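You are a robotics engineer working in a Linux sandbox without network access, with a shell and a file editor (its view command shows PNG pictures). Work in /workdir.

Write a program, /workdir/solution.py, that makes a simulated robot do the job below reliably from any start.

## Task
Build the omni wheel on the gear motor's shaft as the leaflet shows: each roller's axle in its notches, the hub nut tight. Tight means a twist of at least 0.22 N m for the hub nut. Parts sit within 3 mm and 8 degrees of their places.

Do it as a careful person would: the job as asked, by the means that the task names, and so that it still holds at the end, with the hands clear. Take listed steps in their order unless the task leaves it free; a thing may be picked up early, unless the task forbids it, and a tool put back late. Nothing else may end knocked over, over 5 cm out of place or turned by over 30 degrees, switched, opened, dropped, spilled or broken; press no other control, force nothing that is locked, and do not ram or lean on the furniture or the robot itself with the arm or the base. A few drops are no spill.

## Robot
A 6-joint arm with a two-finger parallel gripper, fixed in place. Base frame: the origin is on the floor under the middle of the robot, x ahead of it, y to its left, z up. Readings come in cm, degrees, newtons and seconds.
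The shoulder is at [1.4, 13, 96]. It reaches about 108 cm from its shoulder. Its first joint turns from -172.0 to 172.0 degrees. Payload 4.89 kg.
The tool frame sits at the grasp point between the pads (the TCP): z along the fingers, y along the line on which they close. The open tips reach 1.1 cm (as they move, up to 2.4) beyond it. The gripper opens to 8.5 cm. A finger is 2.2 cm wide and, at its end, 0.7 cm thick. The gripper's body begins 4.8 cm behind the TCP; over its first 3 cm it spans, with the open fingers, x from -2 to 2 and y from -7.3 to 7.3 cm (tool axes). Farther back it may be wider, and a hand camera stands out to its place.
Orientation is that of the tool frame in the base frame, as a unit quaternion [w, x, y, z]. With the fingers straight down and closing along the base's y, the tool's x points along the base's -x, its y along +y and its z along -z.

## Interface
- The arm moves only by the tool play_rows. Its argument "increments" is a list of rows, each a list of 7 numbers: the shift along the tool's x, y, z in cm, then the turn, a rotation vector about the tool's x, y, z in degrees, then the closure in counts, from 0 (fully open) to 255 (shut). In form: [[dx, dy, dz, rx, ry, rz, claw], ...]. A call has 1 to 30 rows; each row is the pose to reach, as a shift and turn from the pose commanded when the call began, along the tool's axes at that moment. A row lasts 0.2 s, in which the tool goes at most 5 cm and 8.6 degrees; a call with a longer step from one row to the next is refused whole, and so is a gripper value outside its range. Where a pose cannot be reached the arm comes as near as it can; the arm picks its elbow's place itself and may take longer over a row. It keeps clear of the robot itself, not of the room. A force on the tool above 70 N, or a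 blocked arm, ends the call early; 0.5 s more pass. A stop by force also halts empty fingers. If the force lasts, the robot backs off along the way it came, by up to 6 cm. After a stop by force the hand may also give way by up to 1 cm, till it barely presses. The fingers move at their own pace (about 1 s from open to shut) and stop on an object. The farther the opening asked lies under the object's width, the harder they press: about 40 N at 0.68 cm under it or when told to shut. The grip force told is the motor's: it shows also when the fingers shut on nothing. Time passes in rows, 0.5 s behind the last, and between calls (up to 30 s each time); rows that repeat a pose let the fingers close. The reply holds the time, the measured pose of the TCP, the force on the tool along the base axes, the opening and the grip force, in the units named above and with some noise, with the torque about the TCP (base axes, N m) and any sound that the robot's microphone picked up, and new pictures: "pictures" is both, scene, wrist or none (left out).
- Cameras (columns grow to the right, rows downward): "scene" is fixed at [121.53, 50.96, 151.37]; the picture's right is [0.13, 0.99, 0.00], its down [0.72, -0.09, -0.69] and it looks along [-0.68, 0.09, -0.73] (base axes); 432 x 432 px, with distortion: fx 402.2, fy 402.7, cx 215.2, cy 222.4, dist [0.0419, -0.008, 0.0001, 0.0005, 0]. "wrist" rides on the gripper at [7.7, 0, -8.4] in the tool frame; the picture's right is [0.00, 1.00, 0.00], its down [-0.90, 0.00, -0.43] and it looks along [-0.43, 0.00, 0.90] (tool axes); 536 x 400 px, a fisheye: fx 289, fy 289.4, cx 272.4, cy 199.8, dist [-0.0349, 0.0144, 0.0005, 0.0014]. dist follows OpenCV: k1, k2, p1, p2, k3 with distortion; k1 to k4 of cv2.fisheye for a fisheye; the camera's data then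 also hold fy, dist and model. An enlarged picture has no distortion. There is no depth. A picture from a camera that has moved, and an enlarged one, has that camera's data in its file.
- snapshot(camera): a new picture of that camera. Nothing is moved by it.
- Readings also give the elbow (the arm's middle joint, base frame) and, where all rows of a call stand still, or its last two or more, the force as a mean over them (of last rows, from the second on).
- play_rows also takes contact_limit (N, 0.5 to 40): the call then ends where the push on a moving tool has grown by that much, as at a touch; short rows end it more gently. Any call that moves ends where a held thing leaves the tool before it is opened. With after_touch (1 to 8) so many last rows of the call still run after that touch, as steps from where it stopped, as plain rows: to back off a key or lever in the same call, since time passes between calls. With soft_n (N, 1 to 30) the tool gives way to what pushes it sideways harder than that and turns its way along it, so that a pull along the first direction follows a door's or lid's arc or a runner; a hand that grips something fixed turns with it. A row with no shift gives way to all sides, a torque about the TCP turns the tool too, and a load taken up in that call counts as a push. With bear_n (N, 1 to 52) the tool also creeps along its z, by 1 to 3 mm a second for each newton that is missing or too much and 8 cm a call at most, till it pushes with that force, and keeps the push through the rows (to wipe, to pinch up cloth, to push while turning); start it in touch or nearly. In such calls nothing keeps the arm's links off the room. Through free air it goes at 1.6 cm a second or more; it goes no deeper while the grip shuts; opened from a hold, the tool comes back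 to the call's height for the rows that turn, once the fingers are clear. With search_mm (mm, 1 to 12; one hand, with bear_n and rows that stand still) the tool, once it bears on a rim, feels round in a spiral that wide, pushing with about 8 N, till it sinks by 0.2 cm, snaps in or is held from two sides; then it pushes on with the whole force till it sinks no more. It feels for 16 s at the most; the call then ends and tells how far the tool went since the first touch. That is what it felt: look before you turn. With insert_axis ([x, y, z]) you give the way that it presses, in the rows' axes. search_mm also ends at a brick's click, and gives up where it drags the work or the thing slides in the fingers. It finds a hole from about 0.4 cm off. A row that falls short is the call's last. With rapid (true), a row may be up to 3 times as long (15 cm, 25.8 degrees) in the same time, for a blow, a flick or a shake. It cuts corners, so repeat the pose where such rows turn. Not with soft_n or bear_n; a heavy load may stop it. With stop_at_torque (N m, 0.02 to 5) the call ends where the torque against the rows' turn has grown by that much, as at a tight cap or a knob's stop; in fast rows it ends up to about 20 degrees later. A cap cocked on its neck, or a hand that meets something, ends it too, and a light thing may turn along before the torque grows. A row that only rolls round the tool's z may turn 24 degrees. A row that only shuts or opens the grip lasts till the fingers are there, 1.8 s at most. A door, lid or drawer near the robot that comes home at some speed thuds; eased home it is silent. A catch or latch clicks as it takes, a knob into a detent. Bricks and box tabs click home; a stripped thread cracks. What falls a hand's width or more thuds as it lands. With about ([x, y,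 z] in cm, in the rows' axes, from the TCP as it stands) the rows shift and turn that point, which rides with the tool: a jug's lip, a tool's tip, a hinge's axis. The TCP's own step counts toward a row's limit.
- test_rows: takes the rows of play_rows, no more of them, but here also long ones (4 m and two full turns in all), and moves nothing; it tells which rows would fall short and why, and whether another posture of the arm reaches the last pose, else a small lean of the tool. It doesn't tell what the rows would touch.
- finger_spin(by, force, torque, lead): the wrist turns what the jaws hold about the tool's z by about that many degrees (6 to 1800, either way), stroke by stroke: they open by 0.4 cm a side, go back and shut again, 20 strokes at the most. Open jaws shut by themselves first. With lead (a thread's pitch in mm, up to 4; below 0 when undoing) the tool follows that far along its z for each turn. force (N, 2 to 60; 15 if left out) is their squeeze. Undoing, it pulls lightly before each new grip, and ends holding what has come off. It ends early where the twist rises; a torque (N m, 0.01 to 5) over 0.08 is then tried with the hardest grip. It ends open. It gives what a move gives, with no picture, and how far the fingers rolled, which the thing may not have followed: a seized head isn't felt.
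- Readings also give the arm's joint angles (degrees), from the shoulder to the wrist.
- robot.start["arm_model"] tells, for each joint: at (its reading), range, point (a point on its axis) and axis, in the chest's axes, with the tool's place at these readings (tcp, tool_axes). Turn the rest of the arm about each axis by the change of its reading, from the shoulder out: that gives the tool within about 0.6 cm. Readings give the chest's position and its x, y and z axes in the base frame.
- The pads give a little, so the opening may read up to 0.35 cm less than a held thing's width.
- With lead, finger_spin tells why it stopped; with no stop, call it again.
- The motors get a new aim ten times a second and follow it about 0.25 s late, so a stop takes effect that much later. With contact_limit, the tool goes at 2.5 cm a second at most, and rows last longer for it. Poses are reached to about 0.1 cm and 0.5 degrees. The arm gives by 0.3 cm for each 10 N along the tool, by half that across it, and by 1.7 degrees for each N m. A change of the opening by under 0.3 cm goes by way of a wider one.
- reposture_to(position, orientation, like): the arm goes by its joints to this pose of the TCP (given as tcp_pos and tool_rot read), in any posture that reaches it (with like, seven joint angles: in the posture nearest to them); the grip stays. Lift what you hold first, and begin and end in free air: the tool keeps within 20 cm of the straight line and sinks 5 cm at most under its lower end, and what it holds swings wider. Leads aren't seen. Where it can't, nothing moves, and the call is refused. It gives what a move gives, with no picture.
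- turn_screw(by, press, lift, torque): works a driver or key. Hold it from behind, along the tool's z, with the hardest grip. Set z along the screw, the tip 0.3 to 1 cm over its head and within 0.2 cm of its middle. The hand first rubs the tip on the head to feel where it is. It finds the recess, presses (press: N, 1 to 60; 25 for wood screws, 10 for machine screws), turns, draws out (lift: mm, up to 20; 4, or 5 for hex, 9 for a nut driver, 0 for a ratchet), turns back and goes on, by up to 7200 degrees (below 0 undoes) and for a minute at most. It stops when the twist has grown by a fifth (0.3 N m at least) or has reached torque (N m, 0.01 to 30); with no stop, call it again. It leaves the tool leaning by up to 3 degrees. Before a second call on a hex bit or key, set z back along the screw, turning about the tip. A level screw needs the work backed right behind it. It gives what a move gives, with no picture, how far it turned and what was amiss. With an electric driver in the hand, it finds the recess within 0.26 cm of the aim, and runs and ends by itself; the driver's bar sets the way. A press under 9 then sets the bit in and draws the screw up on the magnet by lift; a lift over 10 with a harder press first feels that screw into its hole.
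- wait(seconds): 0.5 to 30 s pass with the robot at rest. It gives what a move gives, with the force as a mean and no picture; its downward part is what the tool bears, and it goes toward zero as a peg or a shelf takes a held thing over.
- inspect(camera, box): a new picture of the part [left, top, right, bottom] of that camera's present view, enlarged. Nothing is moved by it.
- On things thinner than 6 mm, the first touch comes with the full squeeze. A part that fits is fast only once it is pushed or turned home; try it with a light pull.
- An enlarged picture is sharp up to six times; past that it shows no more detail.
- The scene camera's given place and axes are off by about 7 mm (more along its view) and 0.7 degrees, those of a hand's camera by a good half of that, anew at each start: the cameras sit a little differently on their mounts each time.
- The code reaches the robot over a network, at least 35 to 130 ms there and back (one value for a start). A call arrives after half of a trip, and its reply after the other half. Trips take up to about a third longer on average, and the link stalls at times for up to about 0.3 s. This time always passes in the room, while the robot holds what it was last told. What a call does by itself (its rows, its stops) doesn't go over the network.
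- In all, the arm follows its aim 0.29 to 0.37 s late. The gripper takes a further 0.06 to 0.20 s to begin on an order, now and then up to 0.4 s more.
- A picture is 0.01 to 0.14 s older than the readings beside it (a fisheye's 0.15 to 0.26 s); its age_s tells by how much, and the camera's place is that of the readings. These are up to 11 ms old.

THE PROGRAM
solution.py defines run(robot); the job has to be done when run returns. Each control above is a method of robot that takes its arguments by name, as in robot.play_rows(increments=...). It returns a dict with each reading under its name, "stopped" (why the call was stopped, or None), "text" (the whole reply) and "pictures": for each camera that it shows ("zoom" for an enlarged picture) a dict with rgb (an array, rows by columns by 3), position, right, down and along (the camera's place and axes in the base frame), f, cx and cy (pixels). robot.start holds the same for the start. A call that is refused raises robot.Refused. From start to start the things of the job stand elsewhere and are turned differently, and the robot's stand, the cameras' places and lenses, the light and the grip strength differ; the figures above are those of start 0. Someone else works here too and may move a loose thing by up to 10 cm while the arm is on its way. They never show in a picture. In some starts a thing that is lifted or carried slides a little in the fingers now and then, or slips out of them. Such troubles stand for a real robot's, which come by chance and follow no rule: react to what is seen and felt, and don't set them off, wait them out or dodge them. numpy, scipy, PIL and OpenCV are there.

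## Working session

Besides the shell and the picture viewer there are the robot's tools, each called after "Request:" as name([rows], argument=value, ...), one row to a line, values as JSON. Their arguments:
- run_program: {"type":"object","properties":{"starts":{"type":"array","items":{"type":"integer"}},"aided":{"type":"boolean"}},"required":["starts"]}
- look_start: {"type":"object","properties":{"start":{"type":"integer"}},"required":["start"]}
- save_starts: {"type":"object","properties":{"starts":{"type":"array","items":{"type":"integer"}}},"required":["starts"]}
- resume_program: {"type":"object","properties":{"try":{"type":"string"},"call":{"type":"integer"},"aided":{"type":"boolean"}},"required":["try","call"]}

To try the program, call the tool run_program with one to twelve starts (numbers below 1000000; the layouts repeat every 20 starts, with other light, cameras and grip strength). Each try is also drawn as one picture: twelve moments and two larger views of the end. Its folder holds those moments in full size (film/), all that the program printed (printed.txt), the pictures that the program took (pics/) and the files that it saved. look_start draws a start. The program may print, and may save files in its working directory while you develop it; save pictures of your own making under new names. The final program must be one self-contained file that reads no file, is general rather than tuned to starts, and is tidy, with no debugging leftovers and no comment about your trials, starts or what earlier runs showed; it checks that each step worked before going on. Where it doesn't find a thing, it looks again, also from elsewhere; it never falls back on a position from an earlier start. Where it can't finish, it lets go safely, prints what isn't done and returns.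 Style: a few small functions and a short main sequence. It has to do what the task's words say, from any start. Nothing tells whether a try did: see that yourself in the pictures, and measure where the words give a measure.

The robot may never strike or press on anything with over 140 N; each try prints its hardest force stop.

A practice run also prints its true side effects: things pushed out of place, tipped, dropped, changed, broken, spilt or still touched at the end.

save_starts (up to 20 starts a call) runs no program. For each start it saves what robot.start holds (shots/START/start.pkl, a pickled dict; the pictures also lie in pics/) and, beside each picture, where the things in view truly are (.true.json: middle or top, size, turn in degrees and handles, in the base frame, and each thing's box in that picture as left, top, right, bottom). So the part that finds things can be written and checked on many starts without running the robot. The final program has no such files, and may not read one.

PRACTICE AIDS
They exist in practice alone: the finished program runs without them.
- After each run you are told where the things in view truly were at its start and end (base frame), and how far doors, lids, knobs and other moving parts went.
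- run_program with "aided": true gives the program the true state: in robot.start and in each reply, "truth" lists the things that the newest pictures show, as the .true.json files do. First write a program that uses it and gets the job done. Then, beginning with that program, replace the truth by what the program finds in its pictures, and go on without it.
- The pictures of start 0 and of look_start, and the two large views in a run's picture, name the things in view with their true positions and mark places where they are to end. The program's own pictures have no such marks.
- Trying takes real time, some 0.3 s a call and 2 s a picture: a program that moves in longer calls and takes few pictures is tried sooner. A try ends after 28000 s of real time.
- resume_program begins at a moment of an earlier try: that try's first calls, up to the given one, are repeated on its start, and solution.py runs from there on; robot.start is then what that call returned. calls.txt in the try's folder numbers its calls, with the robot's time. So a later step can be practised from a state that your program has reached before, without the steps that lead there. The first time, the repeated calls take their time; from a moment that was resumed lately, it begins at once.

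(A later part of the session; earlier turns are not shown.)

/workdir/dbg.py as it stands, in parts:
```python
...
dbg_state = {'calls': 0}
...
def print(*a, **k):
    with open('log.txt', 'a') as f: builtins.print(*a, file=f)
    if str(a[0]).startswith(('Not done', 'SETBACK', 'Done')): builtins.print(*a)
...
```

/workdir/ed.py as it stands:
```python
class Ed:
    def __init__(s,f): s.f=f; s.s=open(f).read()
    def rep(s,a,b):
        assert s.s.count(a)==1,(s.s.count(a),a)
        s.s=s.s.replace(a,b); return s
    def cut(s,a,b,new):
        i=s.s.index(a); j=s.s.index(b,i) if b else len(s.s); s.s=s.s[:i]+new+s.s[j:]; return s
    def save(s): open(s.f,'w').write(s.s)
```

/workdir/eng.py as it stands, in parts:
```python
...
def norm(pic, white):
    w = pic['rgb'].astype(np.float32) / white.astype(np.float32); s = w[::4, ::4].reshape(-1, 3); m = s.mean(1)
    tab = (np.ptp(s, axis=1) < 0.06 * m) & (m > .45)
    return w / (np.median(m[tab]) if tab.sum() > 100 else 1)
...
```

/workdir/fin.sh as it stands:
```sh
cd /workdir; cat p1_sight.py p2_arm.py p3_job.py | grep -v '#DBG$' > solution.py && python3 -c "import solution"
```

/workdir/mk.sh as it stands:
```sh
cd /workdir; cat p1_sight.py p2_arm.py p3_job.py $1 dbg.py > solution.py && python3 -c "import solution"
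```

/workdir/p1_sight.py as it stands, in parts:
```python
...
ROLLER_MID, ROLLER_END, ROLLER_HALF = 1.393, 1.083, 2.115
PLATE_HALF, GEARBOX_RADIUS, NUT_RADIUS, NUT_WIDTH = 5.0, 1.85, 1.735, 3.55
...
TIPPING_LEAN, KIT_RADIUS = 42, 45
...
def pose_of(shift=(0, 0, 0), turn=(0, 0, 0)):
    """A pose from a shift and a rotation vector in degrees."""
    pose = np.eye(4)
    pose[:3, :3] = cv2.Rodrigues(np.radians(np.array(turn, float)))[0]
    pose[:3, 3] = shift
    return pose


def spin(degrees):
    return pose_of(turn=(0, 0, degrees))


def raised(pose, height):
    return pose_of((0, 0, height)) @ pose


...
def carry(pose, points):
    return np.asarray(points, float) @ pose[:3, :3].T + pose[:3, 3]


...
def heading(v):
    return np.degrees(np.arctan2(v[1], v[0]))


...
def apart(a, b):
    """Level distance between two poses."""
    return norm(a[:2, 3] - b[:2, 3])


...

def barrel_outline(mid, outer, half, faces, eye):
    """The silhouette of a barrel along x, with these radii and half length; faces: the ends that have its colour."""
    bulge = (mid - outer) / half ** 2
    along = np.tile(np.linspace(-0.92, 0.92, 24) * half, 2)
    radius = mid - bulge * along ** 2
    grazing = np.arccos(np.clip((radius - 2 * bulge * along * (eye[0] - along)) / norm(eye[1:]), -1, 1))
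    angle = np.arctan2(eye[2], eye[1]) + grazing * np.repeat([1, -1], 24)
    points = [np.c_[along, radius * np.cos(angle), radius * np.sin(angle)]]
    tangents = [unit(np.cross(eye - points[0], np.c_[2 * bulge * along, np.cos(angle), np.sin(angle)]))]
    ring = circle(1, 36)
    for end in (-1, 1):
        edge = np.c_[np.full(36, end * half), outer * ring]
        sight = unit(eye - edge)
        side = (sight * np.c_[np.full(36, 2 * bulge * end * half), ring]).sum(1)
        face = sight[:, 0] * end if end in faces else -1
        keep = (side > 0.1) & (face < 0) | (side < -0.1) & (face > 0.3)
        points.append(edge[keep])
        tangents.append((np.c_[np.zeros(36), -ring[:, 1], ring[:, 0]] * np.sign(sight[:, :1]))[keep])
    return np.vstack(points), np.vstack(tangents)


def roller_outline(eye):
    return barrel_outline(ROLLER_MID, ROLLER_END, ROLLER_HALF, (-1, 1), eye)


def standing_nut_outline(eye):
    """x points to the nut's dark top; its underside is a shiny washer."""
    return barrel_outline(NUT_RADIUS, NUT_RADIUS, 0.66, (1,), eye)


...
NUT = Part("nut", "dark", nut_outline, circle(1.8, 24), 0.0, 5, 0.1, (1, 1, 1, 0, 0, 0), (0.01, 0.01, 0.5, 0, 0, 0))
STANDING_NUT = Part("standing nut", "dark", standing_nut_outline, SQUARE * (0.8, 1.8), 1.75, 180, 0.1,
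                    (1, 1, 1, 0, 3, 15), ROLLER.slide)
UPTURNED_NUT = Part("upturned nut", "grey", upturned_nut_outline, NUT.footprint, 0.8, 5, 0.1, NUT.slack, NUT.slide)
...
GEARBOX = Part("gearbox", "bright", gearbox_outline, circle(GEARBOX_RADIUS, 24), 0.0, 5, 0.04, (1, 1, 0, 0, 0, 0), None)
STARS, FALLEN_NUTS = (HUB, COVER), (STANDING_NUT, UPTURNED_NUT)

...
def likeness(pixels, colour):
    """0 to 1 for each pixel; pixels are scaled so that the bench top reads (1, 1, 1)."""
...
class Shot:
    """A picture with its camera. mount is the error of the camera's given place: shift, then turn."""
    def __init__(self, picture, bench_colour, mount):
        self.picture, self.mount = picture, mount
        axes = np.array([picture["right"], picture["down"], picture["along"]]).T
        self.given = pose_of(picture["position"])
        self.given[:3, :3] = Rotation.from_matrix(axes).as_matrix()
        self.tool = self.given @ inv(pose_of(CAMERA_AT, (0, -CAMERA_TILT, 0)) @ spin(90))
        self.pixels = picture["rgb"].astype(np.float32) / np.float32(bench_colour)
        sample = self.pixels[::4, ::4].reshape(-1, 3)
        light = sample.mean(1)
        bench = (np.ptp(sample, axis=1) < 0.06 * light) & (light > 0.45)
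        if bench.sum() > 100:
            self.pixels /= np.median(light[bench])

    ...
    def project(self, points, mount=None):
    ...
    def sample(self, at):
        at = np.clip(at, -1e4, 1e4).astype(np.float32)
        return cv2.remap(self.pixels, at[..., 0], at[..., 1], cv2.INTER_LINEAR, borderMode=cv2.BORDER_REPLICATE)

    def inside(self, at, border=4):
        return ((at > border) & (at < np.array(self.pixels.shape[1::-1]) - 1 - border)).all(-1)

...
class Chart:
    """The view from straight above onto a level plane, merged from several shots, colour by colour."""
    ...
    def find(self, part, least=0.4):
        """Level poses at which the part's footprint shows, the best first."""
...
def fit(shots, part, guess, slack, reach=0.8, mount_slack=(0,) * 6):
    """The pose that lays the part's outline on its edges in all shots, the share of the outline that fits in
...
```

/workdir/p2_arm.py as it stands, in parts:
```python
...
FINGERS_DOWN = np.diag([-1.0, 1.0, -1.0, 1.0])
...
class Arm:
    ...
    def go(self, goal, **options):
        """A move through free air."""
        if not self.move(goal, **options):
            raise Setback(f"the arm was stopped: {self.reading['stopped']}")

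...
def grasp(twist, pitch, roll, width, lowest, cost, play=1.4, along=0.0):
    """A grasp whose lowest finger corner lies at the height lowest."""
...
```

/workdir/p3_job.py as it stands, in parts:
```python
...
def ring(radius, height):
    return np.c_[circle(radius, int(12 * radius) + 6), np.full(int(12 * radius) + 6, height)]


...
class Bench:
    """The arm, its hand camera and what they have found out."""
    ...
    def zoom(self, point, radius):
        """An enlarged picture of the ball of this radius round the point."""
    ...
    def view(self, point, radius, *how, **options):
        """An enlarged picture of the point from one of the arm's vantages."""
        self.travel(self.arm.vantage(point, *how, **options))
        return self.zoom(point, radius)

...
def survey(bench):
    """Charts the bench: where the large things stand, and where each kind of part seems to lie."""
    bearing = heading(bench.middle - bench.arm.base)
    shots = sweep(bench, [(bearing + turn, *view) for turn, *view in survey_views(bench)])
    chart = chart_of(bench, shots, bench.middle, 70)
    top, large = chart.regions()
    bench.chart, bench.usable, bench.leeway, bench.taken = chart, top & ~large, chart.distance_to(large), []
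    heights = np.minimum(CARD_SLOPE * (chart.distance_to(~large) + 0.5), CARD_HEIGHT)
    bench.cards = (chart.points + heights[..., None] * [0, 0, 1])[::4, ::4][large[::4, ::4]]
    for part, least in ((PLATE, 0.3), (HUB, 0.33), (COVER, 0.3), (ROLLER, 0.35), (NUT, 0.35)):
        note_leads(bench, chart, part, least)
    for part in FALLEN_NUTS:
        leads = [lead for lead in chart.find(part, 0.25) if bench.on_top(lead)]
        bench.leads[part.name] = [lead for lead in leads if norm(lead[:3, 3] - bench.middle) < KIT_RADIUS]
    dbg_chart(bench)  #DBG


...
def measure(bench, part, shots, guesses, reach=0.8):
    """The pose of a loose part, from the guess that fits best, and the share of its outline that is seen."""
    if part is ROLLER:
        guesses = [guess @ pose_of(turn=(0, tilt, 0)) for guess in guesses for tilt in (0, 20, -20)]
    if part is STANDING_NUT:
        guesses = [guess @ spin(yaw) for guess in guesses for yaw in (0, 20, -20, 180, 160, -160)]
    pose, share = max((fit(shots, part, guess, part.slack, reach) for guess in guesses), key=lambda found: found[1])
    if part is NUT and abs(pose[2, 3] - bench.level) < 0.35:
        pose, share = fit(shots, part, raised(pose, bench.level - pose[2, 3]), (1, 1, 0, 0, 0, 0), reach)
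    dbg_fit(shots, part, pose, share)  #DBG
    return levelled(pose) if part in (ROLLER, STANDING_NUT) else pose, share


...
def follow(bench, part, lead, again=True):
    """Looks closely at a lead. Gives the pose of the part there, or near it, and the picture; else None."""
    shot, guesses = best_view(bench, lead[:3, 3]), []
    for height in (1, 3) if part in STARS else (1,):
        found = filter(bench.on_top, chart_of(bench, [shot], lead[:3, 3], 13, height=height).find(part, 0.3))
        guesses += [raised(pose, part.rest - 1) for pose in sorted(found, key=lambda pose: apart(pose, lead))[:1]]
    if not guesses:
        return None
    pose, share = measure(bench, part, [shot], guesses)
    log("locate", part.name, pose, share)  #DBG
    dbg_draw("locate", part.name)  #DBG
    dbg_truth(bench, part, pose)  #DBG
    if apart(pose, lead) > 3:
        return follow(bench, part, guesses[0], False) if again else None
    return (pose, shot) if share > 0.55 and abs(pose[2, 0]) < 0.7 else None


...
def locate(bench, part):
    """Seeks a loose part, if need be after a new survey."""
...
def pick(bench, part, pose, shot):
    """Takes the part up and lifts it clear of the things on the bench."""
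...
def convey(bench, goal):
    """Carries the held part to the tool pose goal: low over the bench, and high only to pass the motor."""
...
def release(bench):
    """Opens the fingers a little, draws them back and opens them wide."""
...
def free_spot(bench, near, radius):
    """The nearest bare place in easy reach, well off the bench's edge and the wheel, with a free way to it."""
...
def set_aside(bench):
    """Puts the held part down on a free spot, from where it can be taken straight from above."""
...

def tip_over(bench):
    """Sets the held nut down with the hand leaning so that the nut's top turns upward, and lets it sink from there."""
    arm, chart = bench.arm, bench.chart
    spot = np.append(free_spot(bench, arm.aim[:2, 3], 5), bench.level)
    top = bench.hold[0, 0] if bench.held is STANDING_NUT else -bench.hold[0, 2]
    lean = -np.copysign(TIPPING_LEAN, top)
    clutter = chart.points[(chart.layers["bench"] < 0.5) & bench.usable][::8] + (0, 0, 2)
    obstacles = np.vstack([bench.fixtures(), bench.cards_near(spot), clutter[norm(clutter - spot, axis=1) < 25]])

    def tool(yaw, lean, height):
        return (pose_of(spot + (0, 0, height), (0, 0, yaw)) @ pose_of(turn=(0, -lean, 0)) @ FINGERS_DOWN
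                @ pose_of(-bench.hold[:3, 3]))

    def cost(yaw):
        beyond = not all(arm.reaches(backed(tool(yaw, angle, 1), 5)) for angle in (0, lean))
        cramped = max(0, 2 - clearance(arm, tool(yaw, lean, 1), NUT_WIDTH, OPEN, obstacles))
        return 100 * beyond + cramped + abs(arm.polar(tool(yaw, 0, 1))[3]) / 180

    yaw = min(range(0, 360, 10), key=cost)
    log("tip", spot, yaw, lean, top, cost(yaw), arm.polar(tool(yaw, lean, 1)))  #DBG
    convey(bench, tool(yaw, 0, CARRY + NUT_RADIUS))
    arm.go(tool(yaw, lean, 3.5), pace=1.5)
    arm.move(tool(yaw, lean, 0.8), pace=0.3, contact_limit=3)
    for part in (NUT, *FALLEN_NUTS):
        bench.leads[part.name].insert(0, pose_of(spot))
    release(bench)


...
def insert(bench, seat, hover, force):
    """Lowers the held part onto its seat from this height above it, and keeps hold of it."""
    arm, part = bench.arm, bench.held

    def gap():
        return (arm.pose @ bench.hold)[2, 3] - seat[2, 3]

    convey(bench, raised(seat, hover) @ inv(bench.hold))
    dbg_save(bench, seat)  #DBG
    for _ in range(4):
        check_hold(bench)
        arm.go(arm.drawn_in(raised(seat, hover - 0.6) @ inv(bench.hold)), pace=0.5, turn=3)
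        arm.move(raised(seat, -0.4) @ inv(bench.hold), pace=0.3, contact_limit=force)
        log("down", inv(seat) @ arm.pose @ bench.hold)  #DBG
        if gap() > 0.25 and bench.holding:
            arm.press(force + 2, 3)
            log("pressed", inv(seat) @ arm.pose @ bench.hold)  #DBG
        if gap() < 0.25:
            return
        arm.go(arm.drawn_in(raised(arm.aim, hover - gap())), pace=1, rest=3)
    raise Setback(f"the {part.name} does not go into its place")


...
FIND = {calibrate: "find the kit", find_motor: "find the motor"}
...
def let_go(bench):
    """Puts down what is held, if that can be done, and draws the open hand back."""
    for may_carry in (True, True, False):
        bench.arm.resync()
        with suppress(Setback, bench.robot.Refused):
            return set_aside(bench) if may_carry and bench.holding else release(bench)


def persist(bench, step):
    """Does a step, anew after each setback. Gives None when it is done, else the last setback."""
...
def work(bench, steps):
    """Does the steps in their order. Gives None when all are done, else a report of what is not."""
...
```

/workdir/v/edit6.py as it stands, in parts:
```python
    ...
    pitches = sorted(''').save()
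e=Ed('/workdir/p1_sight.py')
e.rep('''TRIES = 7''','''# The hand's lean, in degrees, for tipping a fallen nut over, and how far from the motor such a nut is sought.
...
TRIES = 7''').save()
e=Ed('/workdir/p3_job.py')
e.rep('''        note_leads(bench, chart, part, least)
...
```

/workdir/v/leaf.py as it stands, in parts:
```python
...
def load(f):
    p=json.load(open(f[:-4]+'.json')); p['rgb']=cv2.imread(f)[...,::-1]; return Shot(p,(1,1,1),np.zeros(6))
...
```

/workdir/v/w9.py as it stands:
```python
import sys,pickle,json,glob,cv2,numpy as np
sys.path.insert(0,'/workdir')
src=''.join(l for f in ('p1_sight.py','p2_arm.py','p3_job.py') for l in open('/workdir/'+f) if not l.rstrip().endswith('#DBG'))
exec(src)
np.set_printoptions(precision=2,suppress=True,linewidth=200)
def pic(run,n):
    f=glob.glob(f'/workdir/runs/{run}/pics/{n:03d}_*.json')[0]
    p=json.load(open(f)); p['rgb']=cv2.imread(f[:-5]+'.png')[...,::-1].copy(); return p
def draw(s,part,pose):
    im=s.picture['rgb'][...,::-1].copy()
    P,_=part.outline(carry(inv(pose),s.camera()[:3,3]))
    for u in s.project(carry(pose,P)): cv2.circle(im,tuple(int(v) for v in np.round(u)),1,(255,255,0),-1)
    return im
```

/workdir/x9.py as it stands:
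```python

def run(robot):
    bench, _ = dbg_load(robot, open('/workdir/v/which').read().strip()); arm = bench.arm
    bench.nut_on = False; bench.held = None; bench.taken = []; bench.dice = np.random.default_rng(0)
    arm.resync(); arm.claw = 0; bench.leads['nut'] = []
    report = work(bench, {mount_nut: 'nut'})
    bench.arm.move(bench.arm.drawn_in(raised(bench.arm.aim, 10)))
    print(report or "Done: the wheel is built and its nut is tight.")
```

View /workdir/v/m1.png

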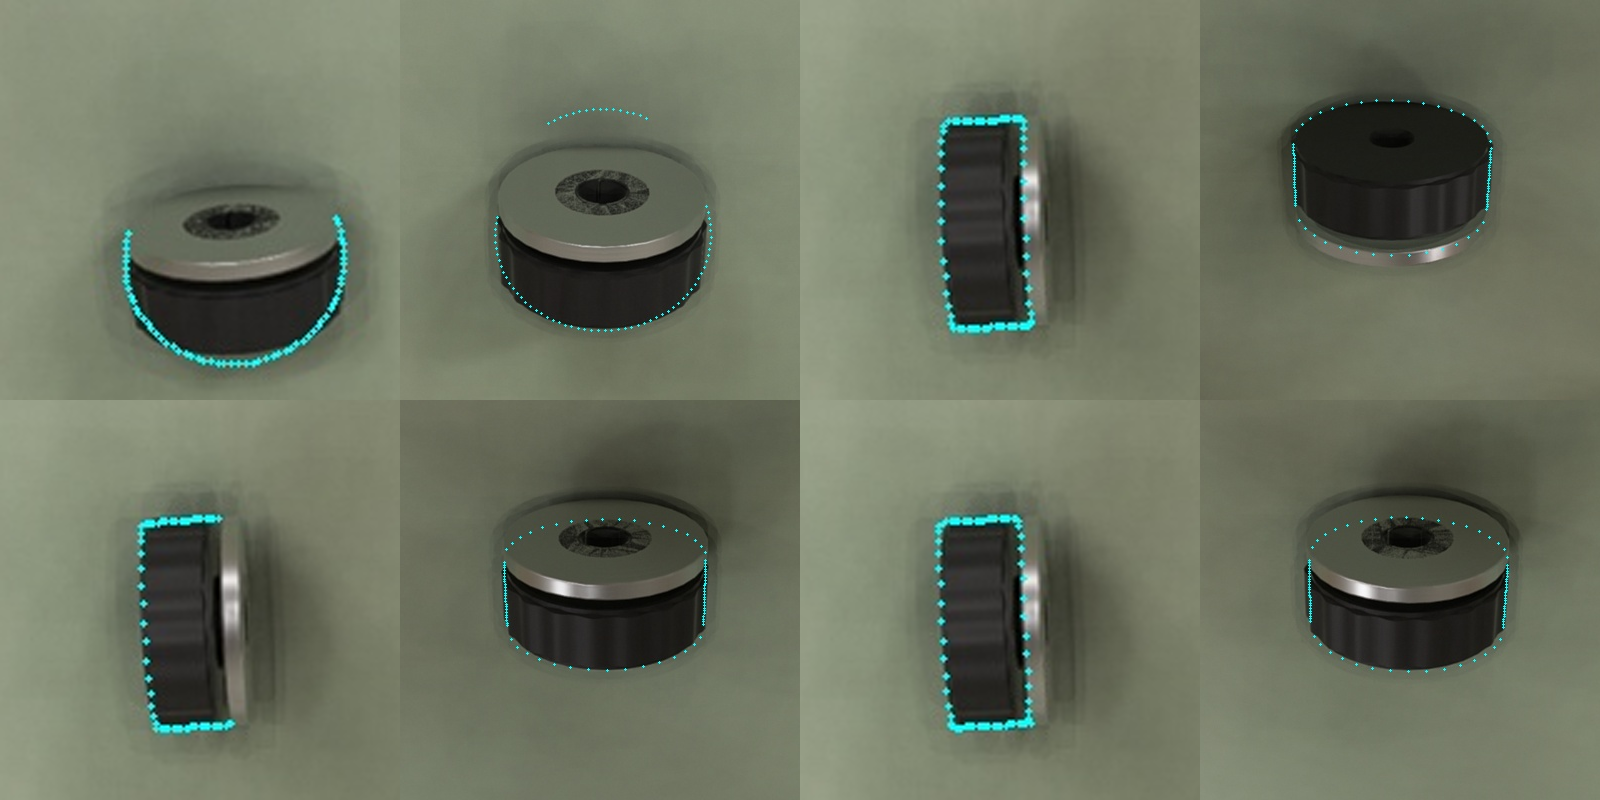

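```bash
cd /workdir && python3 - <<'E'
from ed import Ed
e=Ed('/workdir/p1_sight.py')
e.rep('''def barrel_outline(mid, outer, half, faces, eye):
    """The silhouette of a barrel along x, with these radii and half length; faces: the ends that have its colour."""''',
'''def barrel_outline(mid, outer, half, eye):
    """The silhouette of a barrel along x with these radii and this half length."""''')
e.rep('''        face = sight[:, 0] * end if end in faces else -1
''','''        face = sight[:, 0] * end
''')
e.rep('''ROLLER_HALF, (-1, 1), eye)''','''ROLLER_HALF, eye)''')
e.rep('''    """x points to the nut's dark top; its underside is a shiny washer."""
    return barrel_outline(NUT_RADIUS, NUT_RADIUS, 0.66, (1,), eye)''','''    return barrel_outline(NUT_RADIUS, NUT_RADIUS, 0.62, eye)''')
e.save()
E
grep -h "^locate nut" runs/02[3-9]*/log.txt runs/015*/log.txt | awk '{print $NF}' | sort -n | tr '\n' ' '; echo
cat > v/w10.py <<'E'
exec(open('/workdir/v/w9.py').read())
import types
from multiprocessing import Pool
def ev(a):
    run,n=a
    p=pic(run,n)
    o,d=np.array(p['position']),np.array(p['along']); q=o+d*(75-o[2])/d[2]
    px=p['rgb'][::6,::6].reshape(-1,3).astype(float); g=px[:,1]/px.sum(1); colour=np.median(px[g>np.percentile(g,55)],0)
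    s=Shot(p,colour,np.zeros(6)); b=types.SimpleNamespace(level=73.95)
    c=Chart([s],(*q[:2],75),8)
    fs=c.find(NUT,.3)
    fs=[f for f in fs if 'truth' not in run]
    if not fs: return None
    g=raised(fs[0],-1)
    pose,sh=measure(b,NUT,[s],[g])
    if sh<.4: return None
    st=max(fit([s],STANDING_NUT,raised(g,1.75)@spin(y),STANDING_NUT.slack)[1] for y in range(0,180,30))
    f2=c.find(STANDING_NUT,.3)
    st2=measure(b,STANDING_NUT,[s],[raised(f,.75) for f in f2[:1]])[1] if f2 else 0
    ring_=s.sample(s.project(carry(pose,np.vstack([ring(1.5,1.57),ring(1.,1.57)])))[None])
    return run,n,round(sh,2),round(st,2),round(st2,2),round(float(likeness(ring_,'dark').mean()),2),round(float(likeness(ring_,'bench').mean()),2),pose[:3,3].round(1)
jobs=[('035_start46',n) for n in (997,1052,1106,1132,1187)]
import os
for r in sorted(os.listdir('/workdir/runs')):
    if r.startswith(('032','033')):
        for f in sorted(glob.glob(f'/workdir/runs/{r}/pics/*zoom.json')):
            p=json.load(open(f))
            if 99<p['position'][2]<101.5 and p['f']<750: jobs.append((r,int(f.split('/')[-1].split('_')[0])))
print(len(jobs))
with Pool(4) as P:
    for x in P.imap(ev,jobs):
        if x: print(*x)
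E
nproc; timeout 550 python3 v/w10.py
```

```text
0.63 0.7 0.72 0.77 0.84 0.85 0.87 0.88 0.89 0.89 0.9 0.91 0.91 0.92 0.93 0.93 0.93 0.93 0.93 0.97 0.97 0.97 0.98 1.0 1.0 1.0 1.0 1.0 1.0 1.0 1.0 1.0 1.0 1.0 1.0 1.0 1.0 
2
496
035_start46 997 0.58 0.77 0.79 0.5 0.46 [75.1 33.4 74.9]
035_start46 1052 0.6 0.79 0.79 0.5 0.45 [80.1 27.4 74.9]
035_start46 1187 0.57 0.77 0.78 0.49 0.46 [ 89.  -11.9  74.8]
032_start137 10 0.5 0.84 0.76 0.94 0.0 [87.9  4.7 75.6]
032_start137 117 0.51 0.67 0.69 0.95 0.0 [84.7 -1.8 76. ]
032_start137 137 0.54 0.69 0.75 0.91 0.0 [87.6 -4.2 75.4]
032_start137 413 1.0 0.76 0.64 1.0 0.0 [88.1 13.3 73.5]
032_start140 381 1.0 0.7 0.64 1.0 0.0 [72.1 46.8 74.5]
032_start140 408 1.0 0.88 0.81 1.0 0.0 [78.2 48.3 74. ]
032_start140 410 1.0 0.67 0.66 1.0 0.0 [77.9 48.1 74.5]
032_start142 138 0.97 0.85 0.81 1.0 0.0 [56.1 56.7 74. ]
032_start142 265 0.95 0.77 0.7 1.0 0.0 [56.  56.6 74.4]
032_start142 327 0.85 0.48 0.55 0.8 0.0 [56.  56.7 74.7]
032_start142 455 1.0 0.74 0.73 1.0 0.0 [55.9 56.6 74.6]
032_start144 452 1.0 0.73 0.73 1.0 0.0 [66.1 55.9 74. ]
032_start146 147 0.48 0.65 0.65 0.9 0.0 [77.  13.1 74.4]
032_start146 149 0.98 0.96 0.98 1.0 0.0 [82.2 27.4 73.3]
032_start146 166 0.52 0.7 0.71 0.94 0.0 [80.5  9.9 76.5]
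032_start146 459 1.0 0.75 0.75 1.0 0.0 [81.8 27.3 74. ]
032_start148 369 0.43 0.83 0.83 0.95 0.0 [54.4 58.5 73.5]
032_start148 515 1.0 0.74 0.73 1.0 0.0 [56.4 74.4 74.5]
032_start151 134 0.53 0.7 0.69 0.91 0.0 [54.8 58.8 76.1]
032_start151 400 1.0 0.71 0.72 1.0 0.0 [71.9 52.  74. ]
032_start152 9 0.54 0.92 0.36 0.9 0.0 [48.8 70.7 75.4]
032_start152 51 0.91 0.88 0.86 1.0 0.0 [49.  77.3 74. ]
032_start152 146 1.0 0.74 0.61 1.0 0.0 [48.4 77.6 74.5]
032_start152 152 0.96 0.89 0.88 1.0 0.0 [49.  77.3 74. ]
032_start152 409 0.93 0.8 0.75 1.0 0.0 [48.4 78.  74.6]
032_start153 114 0.43 0.74 0 0.9 0.0 [ 60.1 -55.1  71.3]
032_start153 403 0.98 0.77 0.72 1.0 0.0 [ 32.2 -69.4  74. ]
032_start155 136 0.52 0.72 0.72 0.9 0.0 [83.8 -1.  75.5]
032_start155 340 1.0 0.95 0.95 1.0 0.0 [ 92.2 -10.6  73.2]
032_start155 401 0.71 0.73 0.65 1.0 0.0 [ 91.4 -10.4  75.2]
032_start157 9 0.5 0.78 0.71 0.92 0.0 [88.   4.9 75.7]
032_start157 406 1.0 0.72 0.58 1.0 0.0 [87.9 13.2 74. ]
032_start159 256 0.99 0.75 0.77 1.0 0.0 [67.9 49.3 74. ]
032_start159 387 1.0 0.73 0.69 1.0 0.0 [67.8 49.2 74.5]
033_start201 430 1.0 0.73 0.69 1.0 0.0 [66.5 58.7 74. ]
033_start201 923 0.52 0.59 0.72 0.91 0.0 [55.3 63.7 75.9]
033_start203 437 1.0 0.73 0.77 1.0 0.0 [40.  61.1 74.9]
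033_start205 427 1.0 0.81 0.81 1.0 0.0 [45.3 56.2 74. ]
033_start207 353 1.0 0.76 0.62 1.0 0.0 [67.8 60.1 73.4]
033_start209 115 0.48 0.67 0.56 0.89 0.0 [51.1 60.1 74. ]
033_start209 217 0.67 1.0 1.0 1.0 0.0 [61.9 50.1 75.7]
033_start209 406 0.98 0.75 0.67 1.0 0.0 [62.5 50.4 74.9]
033_start210 21 0.52 0.81 0.78 0.52 0.0 [38.3 70.9 76. ]
033_start214 378 1.0 0.75 0.78 1.0 0.0 [77.9 54.2 74.5]
033_start216 242 1.0 0.96 0.82 1.0 0.0 [73.8 63.6 74.7]
033_start216 427 1.0 0.77 0.73 1.0 0.0 [73.7 63.4 74.8]
033_start216 476 1.0 0.71 0.69 1.0 0.0 [62.7 62.1 75.3]
033_start218 394 0.98 0.66 0.64 1.0 0.0 [ 63.1 -41.6  74. ]
033_start226 111 0.97 0.8 0.8 1.0 0.0 [91.2 15.8 74.3]
033_start226 146 0.49 0.63 0.7 0.89 0.0 [76.6 12.7 74. ]
033_start226 149 1.0 1.0 0.81 1.0 0.0 [81.5 28.  73.4]
033_start226 165 0.51 0.78 0.77 0.91 0.0 [80.3 10.2 76.1]
033_start226 430 1.0 0.71 0.67 1.0 0.0 [81.1 27.9 74. ]
033_start233 113 0.44 0.74 0 0.9 0.0 [ 59.5 -54.5  71.8]
033_start237 9 0.53 0.78 0.47 0.92 0.0 [87.8  4.3 75.6]
033_start237 118 0.53 0.56 0 0.93 0.0 [84.9 -1.3 76. ]
033_start237 165 0.52 0.69 0.69 0.92 0.0 [87.8 -4.5 75.4]
033_start237 438 0.97 0.77 0.7 1.0 0.0 [86.2 13.7 74. ]/workdir/v/w10.py:8: RuntimeWarning: invalid value encountered in divide
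  px=p['rgb'][::6,::6].reshape(-1,3).astype(float); g=px[:,1]/px.sum(1); colour=np.median(px[g>np.percentile(g,55)],0)
numpy/_core/fromnumeric.py:3860: RuntimeWarning: Mean of empty slice.
  return _methods._mean(a, axis=axis, dtype=dtype,
numpy/_core/_methods.py:136: RuntimeWarning: invalid value encountered in divide
  ret = um.true_divide(
/workdir/v/w10.py:8: RuntimeWarning: invalid value encountered in divide
  px=p['rgb'][::6,::6].reshape(-1,3).astype(float); g=px[:,1]/px.sum(1); colour=np.median(px[g>np.percentile(g,55)],0)
numpy/_core/fromnumeric.py:3860: RuntimeWarning: Mean of empty slice.
  return _methods._mean(a, axis=axis, dtype=dtype,
numpy/_core/_methods.py:136: RuntimeWarning: invalid value encountered in divide
  ret = um.true_divide(
/workdir/v/w10.py:8: RuntimeWarning: invalid value encountered in divide
  px=p['rgb'][::6,::6].reshape(-1,3).astype(float); g=px[:,1]/px.sum(1); colour=np.median(px[g>np.percentile(g,55)],0)
numpy/_core/fromnumeric.py:3860: RuntimeWarning: Mean of empty slice.
  return _methods._mean(a, axis=axis, dtype=dtype,
numpy/_core/_methods.py:136: RuntimeWarning: invalid value encountered in divide
  ret = um.true_divide(
/workdir/v/w10.py:8: RuntimeWarning: invalid value encountered in divide
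  px=p['rgb'][::6,::6].reshape(-1,3).astype(float); g=px[:,1]/px.sum(1); colour=np.median(px[g>np.percentile(g,55)],0)
numpy/_core/fromnumeric.py:3860: RuntimeWarning: Mean of empty slice.
  return _methods._mean(a, axis=axis, dtype=dtype,
numpy/_core/_methods.py:136: RuntimeWarning: invalid value encountered in divide
  ret = um.true_divide(
```

```bash
cd /workdir && cat > v/edit7.py <<'E'
import sys; sys.path.insert(0,'/workdir')
from ed import Ed
e=Ed('/workdir/p1_sight.py')
e.rep('''    along = np.tile(np.linspace(-0.92, 0.92, 24) * half, 2)
''','''    along = np.tile(np.linspace(-0.92, 0.92, int(11.4 * half)) * half, 2)
''')
e.rep('''np.repeat([1, -1], 24)''','''np.repeat([1, -1], len(along) // 2)''')
e.rep('''(STANDING_NUT, UPTURNED_NUT)''','''(UPTURNED_NUT, STANDING_NUT)''')
e.rep('''    def inside(self, at, border=4):''','''    def shows(self, colour, points):
        """The share of these points at which the picture has this colour."""
        return likeness(self.sample(self.project(points)[None]), colour).mean()

    def inside(self, at, border=4):''')
e.save()
e=Ed('/workdir/p3_job.py')
e.rep('''if norm(lead[:3, 3] - bench.middle) < KIT_RADIUS]''','''if PLATE_HALF + 2 < norm(lead[:3, 3] - bench.middle) < KIT_RADIUS]''')
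e.rep('''for yaw in (0, 20, -20, 180, 160, -160)]''','''for yaw in (0, 20, -20)]''')
e.rep('''    return (pose, shot) if share > 0.55 and abs(pose[2, 0]) < 0.7 else None''',
'''    if part is NUT and shot.shows("bench", carry(pose, ring(1.45, 1.57))) > 0.12:
        return None
    return (pose, shot) if share > 0.55 and abs(pose[2, 0]) < 0.7 else None''')
e.rep('''def tip_over(bench):''','''def top_side(bench):
    """Above zero if the held nut's dark top is on the hand camera's side; its shiny underside mirrors the bench."""
    if bench.held is UPTURNED_NUT:
        return -bench.hold[0, 2]
    face = bench.arm.pose @ bench.hold @ pose_of(turn=(0, np.copysign(90, bench.hold[0, 0]), 0))
    return bench.zoom(face[:3, 3], 4).shows("dark", carry(face, ring(1.25, 0.75))) - 0.7


def tip_over(bench):''')
e.rep('''    top = bench.hold[0, 0] if bench.held is STANDING_NUT else -bench.hold[0, 2]
    lean = -np.copysign(TIPPING_LEAN, top)
''','''    top = top_side(bench)  #DBG
    lean = -np.copysign(TIPPING_LEAN, top_side(bench))
''')
e.rep('''        if gap() < 0.25:
            return
''','''        if gap() < 0.25 and apart(arm.pose @ bench.hold, seat) < 0.8:
            return
''')
e.save()
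E
python3 v/edit7.py && python3 - <<'E' 2>&1 | grep -v Warn
exec(open('/workdir/v/w9.py').read())
import types
print(int(11.4*ROLLER_HALF), int(11.4*.62))
d=pickle.load(open('/workdir/runs/034_start46/up.pk','rb')); b=types.SimpleNamespace(level=d['level'])
for n in (935,997,1052,1106,1132,1187,1248,1250,1252,1254,1256,945,975):
    p=pic('035_start46',n); s=Shot(p,d['colour'],d['mount'])
    o,a=np.array(p['position']),np.array(p['along']); q=o+a*(75-o[2])/a[2]
    c=Chart([s],(*q[:2],75),13); out=[]
    for part in (NUT,)+FALLEN_NUTS:
        for f in c.find(part,.3)[:2]:
            pose,sh=measure(b,part,[s],[raised(f,part.rest-1)]); out.append('%s %s %.2f'%(part.name[:4],pose[:3,3].round(1),sh))
    print(n,q[:2].round(),'; '.join(out))
E
grep -h "^pressed" runs/023*/log.txt runs/015*/log.txt | awk '{gsub(/\[/,""); r=sqrt($2*$2+$3*$3); if ($4<0.25) print r}' | sort -n | tail -5; sh mk.sh x9.py
```

```text
24 7
935 [64. 42.] uptu [57.5 49.7 74.9] 0.14; uptu [55.2 46.3 74.9] 0.18
997 [79. 34.] nut [74.9 33.  75. ] 0.58; uptu [74.8 33.1 75.5] 0.25; stan [75.3 33.3 76. ] 0.67
1052 [83. 28.] nut [79.8 27.  75. ] 0.60; uptu [88.3 36.2 75.5] 0.37; uptu [80.6 27.2 73.8] 0.28; stan [80.3 27.2 75.9] 0.70; stan [79.9 18.9 76.5] 0.48
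1106 [93.  2.] nut [91.4  2.7 73.9] 0.21; uptu [90.5  2.6 75.9] 0.18; stan [90.7  1.8 76. ] 0.93
1132 [95.  2.] nut [91.5  2.7 73.9] 0.22; uptu [91.   1.  74.5] 0.22; stan [90.7  1.8 76. ] 0.93
1187 [ 93. -12.] nut [ 88.6 -12.1  74.9] 0.58; uptu [ 80.2 -18.7  75.1] 0.16; uptu [ 88.4 -12.1  76. ] 0.32; stan [ 89.1 -12.2  75.9] 0.68
1248 [63. 43.] uptu [57.7 53.6 74.2] 0.31
1250 [44. 35.] uptu [41.5 32.4 72.5] 0.26; uptu [36.9 36.8 72.9] 0.26
1252 [85. 19.] uptu [79.8 16.2 76.1] 0.25; uptu [79.3 11.5 73.8] 0.24; stan [79.  11.6 75.4] 0.60
1254 [81. 14.] 
1256 [85.  9.] uptu [78.1 14.3 75.5] 0.19; uptu [81.3 10.  76.8] 0.29
945 [95. 17.] uptu [90.7 19.4 75. ] 0.99; uptu [100.1  25.6  76. ] 0.24; stan [82.1 13.3 75.6] 0.60
975 [82. 31.] uptu [77.8 30.1 74.9] 0.99; uptu [87.1 38.1 74.7] 0.35
0.174642
0.193132
0.202485
0.45607
0.560357
```

Request:
resume_program(try="018_start46", call=861, aided=true)

```text
start 46: the program ran to its end; ended at 1779 s after 149 calls; force stops 0; side effects: none; picture: runs/036_start46/film.png
truly, at the start (base frame, cm): notched hub middle [69.1, 28.5, 75.5], turned 86.0 degrees; hub cover middle [97.2, 0.6, 74.9], turned -177.0 degrees; roller middle [52.0, 23.9, 75.3], turned -49.0 degrees; roller middle [76.6, 10.3, 75.9], turned -60.0 degrees; roller middle [52.1, 19.9, 75.3], turned -29.0 degrees; roller middle [61.1, 9.7, 76.2], turned -81.0 degrees; roller middle [79.4, 2.7, 75.5], turned 134.0 degrees; roller middle [88.9, -13.2, 75.3], turned -57.0 degrees; hub nut middle [91.5, 15.4, 74.8], turned 102.0 degrees; thumb nut middle [46.2, 27.1, 74.8], turned -135.0 degrees; camera mast middle [31.2, 42.8, 79.9], turned -45.0 degrees; thumb nut middle [50.4, 31.3, 74.8], turned -135.0 degrees; stereo camera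 middle [38.7, 33.8, 75.3], turned -45.0 degrees; stop cap middle [44.1, 37.7, 75.2], turned -45.0 degrees; thumb nut middle [54.7, 35.6, 74.8], turned -135.0 degrees; laser scanner middle [61.7, 41.2, 75.9], turned -45.0 degrees
truly, at the end (base frame, cm): notched hub middle [81.2, 13.3, 83.1], turned 12.0 degrees; hub cover middle [81.2, 13.3, 83.7], turned 71.0 degrees; roller middle [75.4, 12.0, 82.4], turned 11.0 degrees; roller middle [83.0, 19.0, 82.4], turned -108.0 degrees; roller middle [85.1, 8.7, 82.4], turned -48.0 degrees; roller middle [77.2, 17.7, 82.4], turned -48.0 degrees; roller middle [87.0, 14.4, 82.4], turned 12.0 degrees; roller middle [79.3, 7.6, 82.4], turned -108.0 degrees; hub nut middle [81.2, 13.3, 85.5], turned 167.0 degrees; roller board middle [69.5, 5.0, 74.5], turned -45.0 degrees; leaflet middle [100.9, 37.2, 87.3], turned -43.0 degrees; laser scanner middle [61.7, 41.2, 75.9], turned -45.0 degrees; thumb nut middle [54.7, 35.6, 74.8], turned -135.0 degrees
Done: the wheel is built and its nut is tight.
```

```bash
cd /workdir; cut -c1-170 runs/036_start46/log.txt | grep -vE "^   t=" | head -70
```

```text
STEP mount_nut 648
saved 648 None
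survey {'plate': 1, 'hub': 0, 'cover': 0, 'roller': 1, 'nut': 0, 'upturned nut': 2, 'standing nut': 1}
locate upturned nut [41.52 32.40 72.58 | 0.0 0.0 0.0] 0.25
locate upturned nut [90.74 19.39 74.92 | 0.0 0.0 0.0] 1.0
grasp 0.55 [0.00 0.00 1.87 | -120.0 0.0 0.0] 5.15 0.69
close [90.78 19.34 74.73 | 0.0 0.0 0.0] 0.81
gripped 3.59 [0.02 -0.01 -0.02 | -0.1 -0.1 -0.1]
tip [78.15 30.03 73.93] 130 -42.0 0.0 0.6 [ 23.48  77.78  76.35 106.52  11.94 -40.27]
locate upturned nut [78.10 30.28 74.90 | 0.0 0.0 0.0] 0.99
grasp -3.06 [0.00 1.02 2.01 | 90.0 42.0 -0.0] 5.15 1.41
close [78.16 30.29 74.74 | 0.0 0.0 0.0] 0.97
gripped 3.59 [0.04 -0.01 -0.05 | -0.1 0.0 -0.2]
tip [75.4  32.78 73.93] 30 42.0 -0.67 0.03 [25.16 74.79 76.16  4.84 41.85  3.54]
locate nut [75.17 32.10 75.06 | 0.0 0.0 0.0] 0.55
      truth err [-0.43 -0.3   0.16] yaw -1.0 tilt 94
locate standing nut [75.67 32.37 75.93 | 27.4 0.9 -0.0] 0.7
grasp 0.0 [0.00 0.00 1.42 | 0.0 0.0 0.0] 5.15 5.07
close [75.73 32.39 75.77 | 27.1 -0.2 0.0] 0.66
gripped 3.49 [-0.01 0.00 -0.03 | 0.1 -0.1 -0.0]
tip [75.65 32.28 73.93] 20 42.0 -0.7 0.03 [24.93 75.8  76.02 -4.93 41.84 -3.61]
locate nut [75.24 32.08 74.32 | 0.0 0.0 0.0] 1.0
      truth err [-0.16 -0.12  0.32] yaw 2.0 tilt 0
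grasp 0.0 [0.00 0.00 2.67 | 30.0 0.0 0.0] 5.15 4.84
close [75.36 32.14 73.93 | 0.0 0.0 0.0] 1.0
      truth err [-0.04 -0.06 -0.07] yaw 2.0 tilt 0
grasp 0.0 [0.00 0.00 2.67 | 30.0 0.0 0.0] 5.15 4.83
close [75.38 32.16 73.93 | 0.0 0.0 0.0] 1.0
      truth err [-0.02 -0.04 -0.07] yaw 2.0 tilt 0
gripped 3.48 [-0.04 0.00 -0.08 | -0.1 -0.3 -0.3]
saved 758 nut
hold [0.02 -0.01 -0.02 | 0.0 0.0 -0.0] 0.76
      truth err [-0.02 -0.04 -0.04] yaw 1.3 tilt 0
down [-0.00 0.01 0.04 | 0.2 -0.1 -0.0]
started [0.06 0.02 -0.08 | -175.1 0.0 0.3] True 3.52 [-0.9, 0.3, 0.6]
spun [0.02 -0.02 -0.15 | -175.6 0.3 0.1] None
spun [-0.05 -0.00 -0.25 | -175.6 -0.1 0.6] None
spun [0.03 0.00 -0.08 | -81.5 -0.1 -0.1] the twist at the wrist rose to the torque asked for
spun [0.04 0.01 0.01 | -81.8 -0.0 -0.1] the twist at the wrist rose to the torque asked for
seated? nut [-0.01 0.01 -0.04 | 0.0 1.1 0.8] 0.99
Done: the wheel is built and its nut is tight.
```

```bash
cd /workdir && cat > x10.py <<'E'

_grasps_of = grasps_of
def tumble(bench, rng, found):
    global grasps_of
    arm = bench.arm
    pick(bench, NUT, *found); set_aside(bench)
    found = locate(bench, NUT)
    grasps_of = lambda part: [grasp(t, -42, 0, NUT_WIDTH, .35, 0, 1.6) for t in range(0, 360, 15)]
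    try: pick(bench, NUT, *found)
    finally: grasps_of = _grasps_of
    spot = free_spot(bench, arm.aim[:2, 3], 7)
    b = heading(spot - arm.base[:2]) + rng.uniform(-70, 70)
    def tool(lean, h): return pose_of((*spot, bench.level + h), (0, 0, b)) @ pose_of(turn=(0, -lean, 0)) @ FINGERS_DOWN @ pose_of(-carry(bench.hold, (0, 0, .8)))
    convey(bench, tool(0, 7))
    lean, h = rng.uniform(36, 50), rng.choice([2.2, 2.6, 4, 5])
    arm.go(tool(lean, max(h, 3.2) if lean > 45 else h), pace=1.5)
    release(bench); bench.taken = []
    for p in (NUT, *FALLEN_NUTS): bench.leads[p.name] = []

def nut_truth():
    T = dbg_state.get('truth'); T = [t for t in (T['things'] if isinstance(T, dict) else T) if t['name'] == 'hub nut']
    return (np.round(T[0]['centre'], 1), T[0]['tilt']) if T else None

def run(robot):
    bench = Bench(robot)
    work(bench, FIND)
    rng = np.random.default_rng(int(abs(bench.motor[0, 3] * 1e4)) % 10000)
    def find(bench):
        dbg_state['found'] = locate(bench, NUT)
    persist(bench, find)
    for i in range(3):
        try: tumble(bench, rng, dbg_state['found'])
        except Setback as s: print('SETBACK in tumble', str(s)[:60]); let_go(bench)
        bench.view(bench.arm.aim[:3, 3] * (1, 1, 0) + (0, 0, 75), 20, height=25)
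        print('SETBACK (test) nut lies', nut_truth(), dbg_state['calls'])
        bench.setbacks = 1
        if persist(bench, find): break
        print('SETBACK (test) found flat', nut_truth(), dbg_state['calls'])
E
sh mk.sh x10.py
```

```text
(no output)
```

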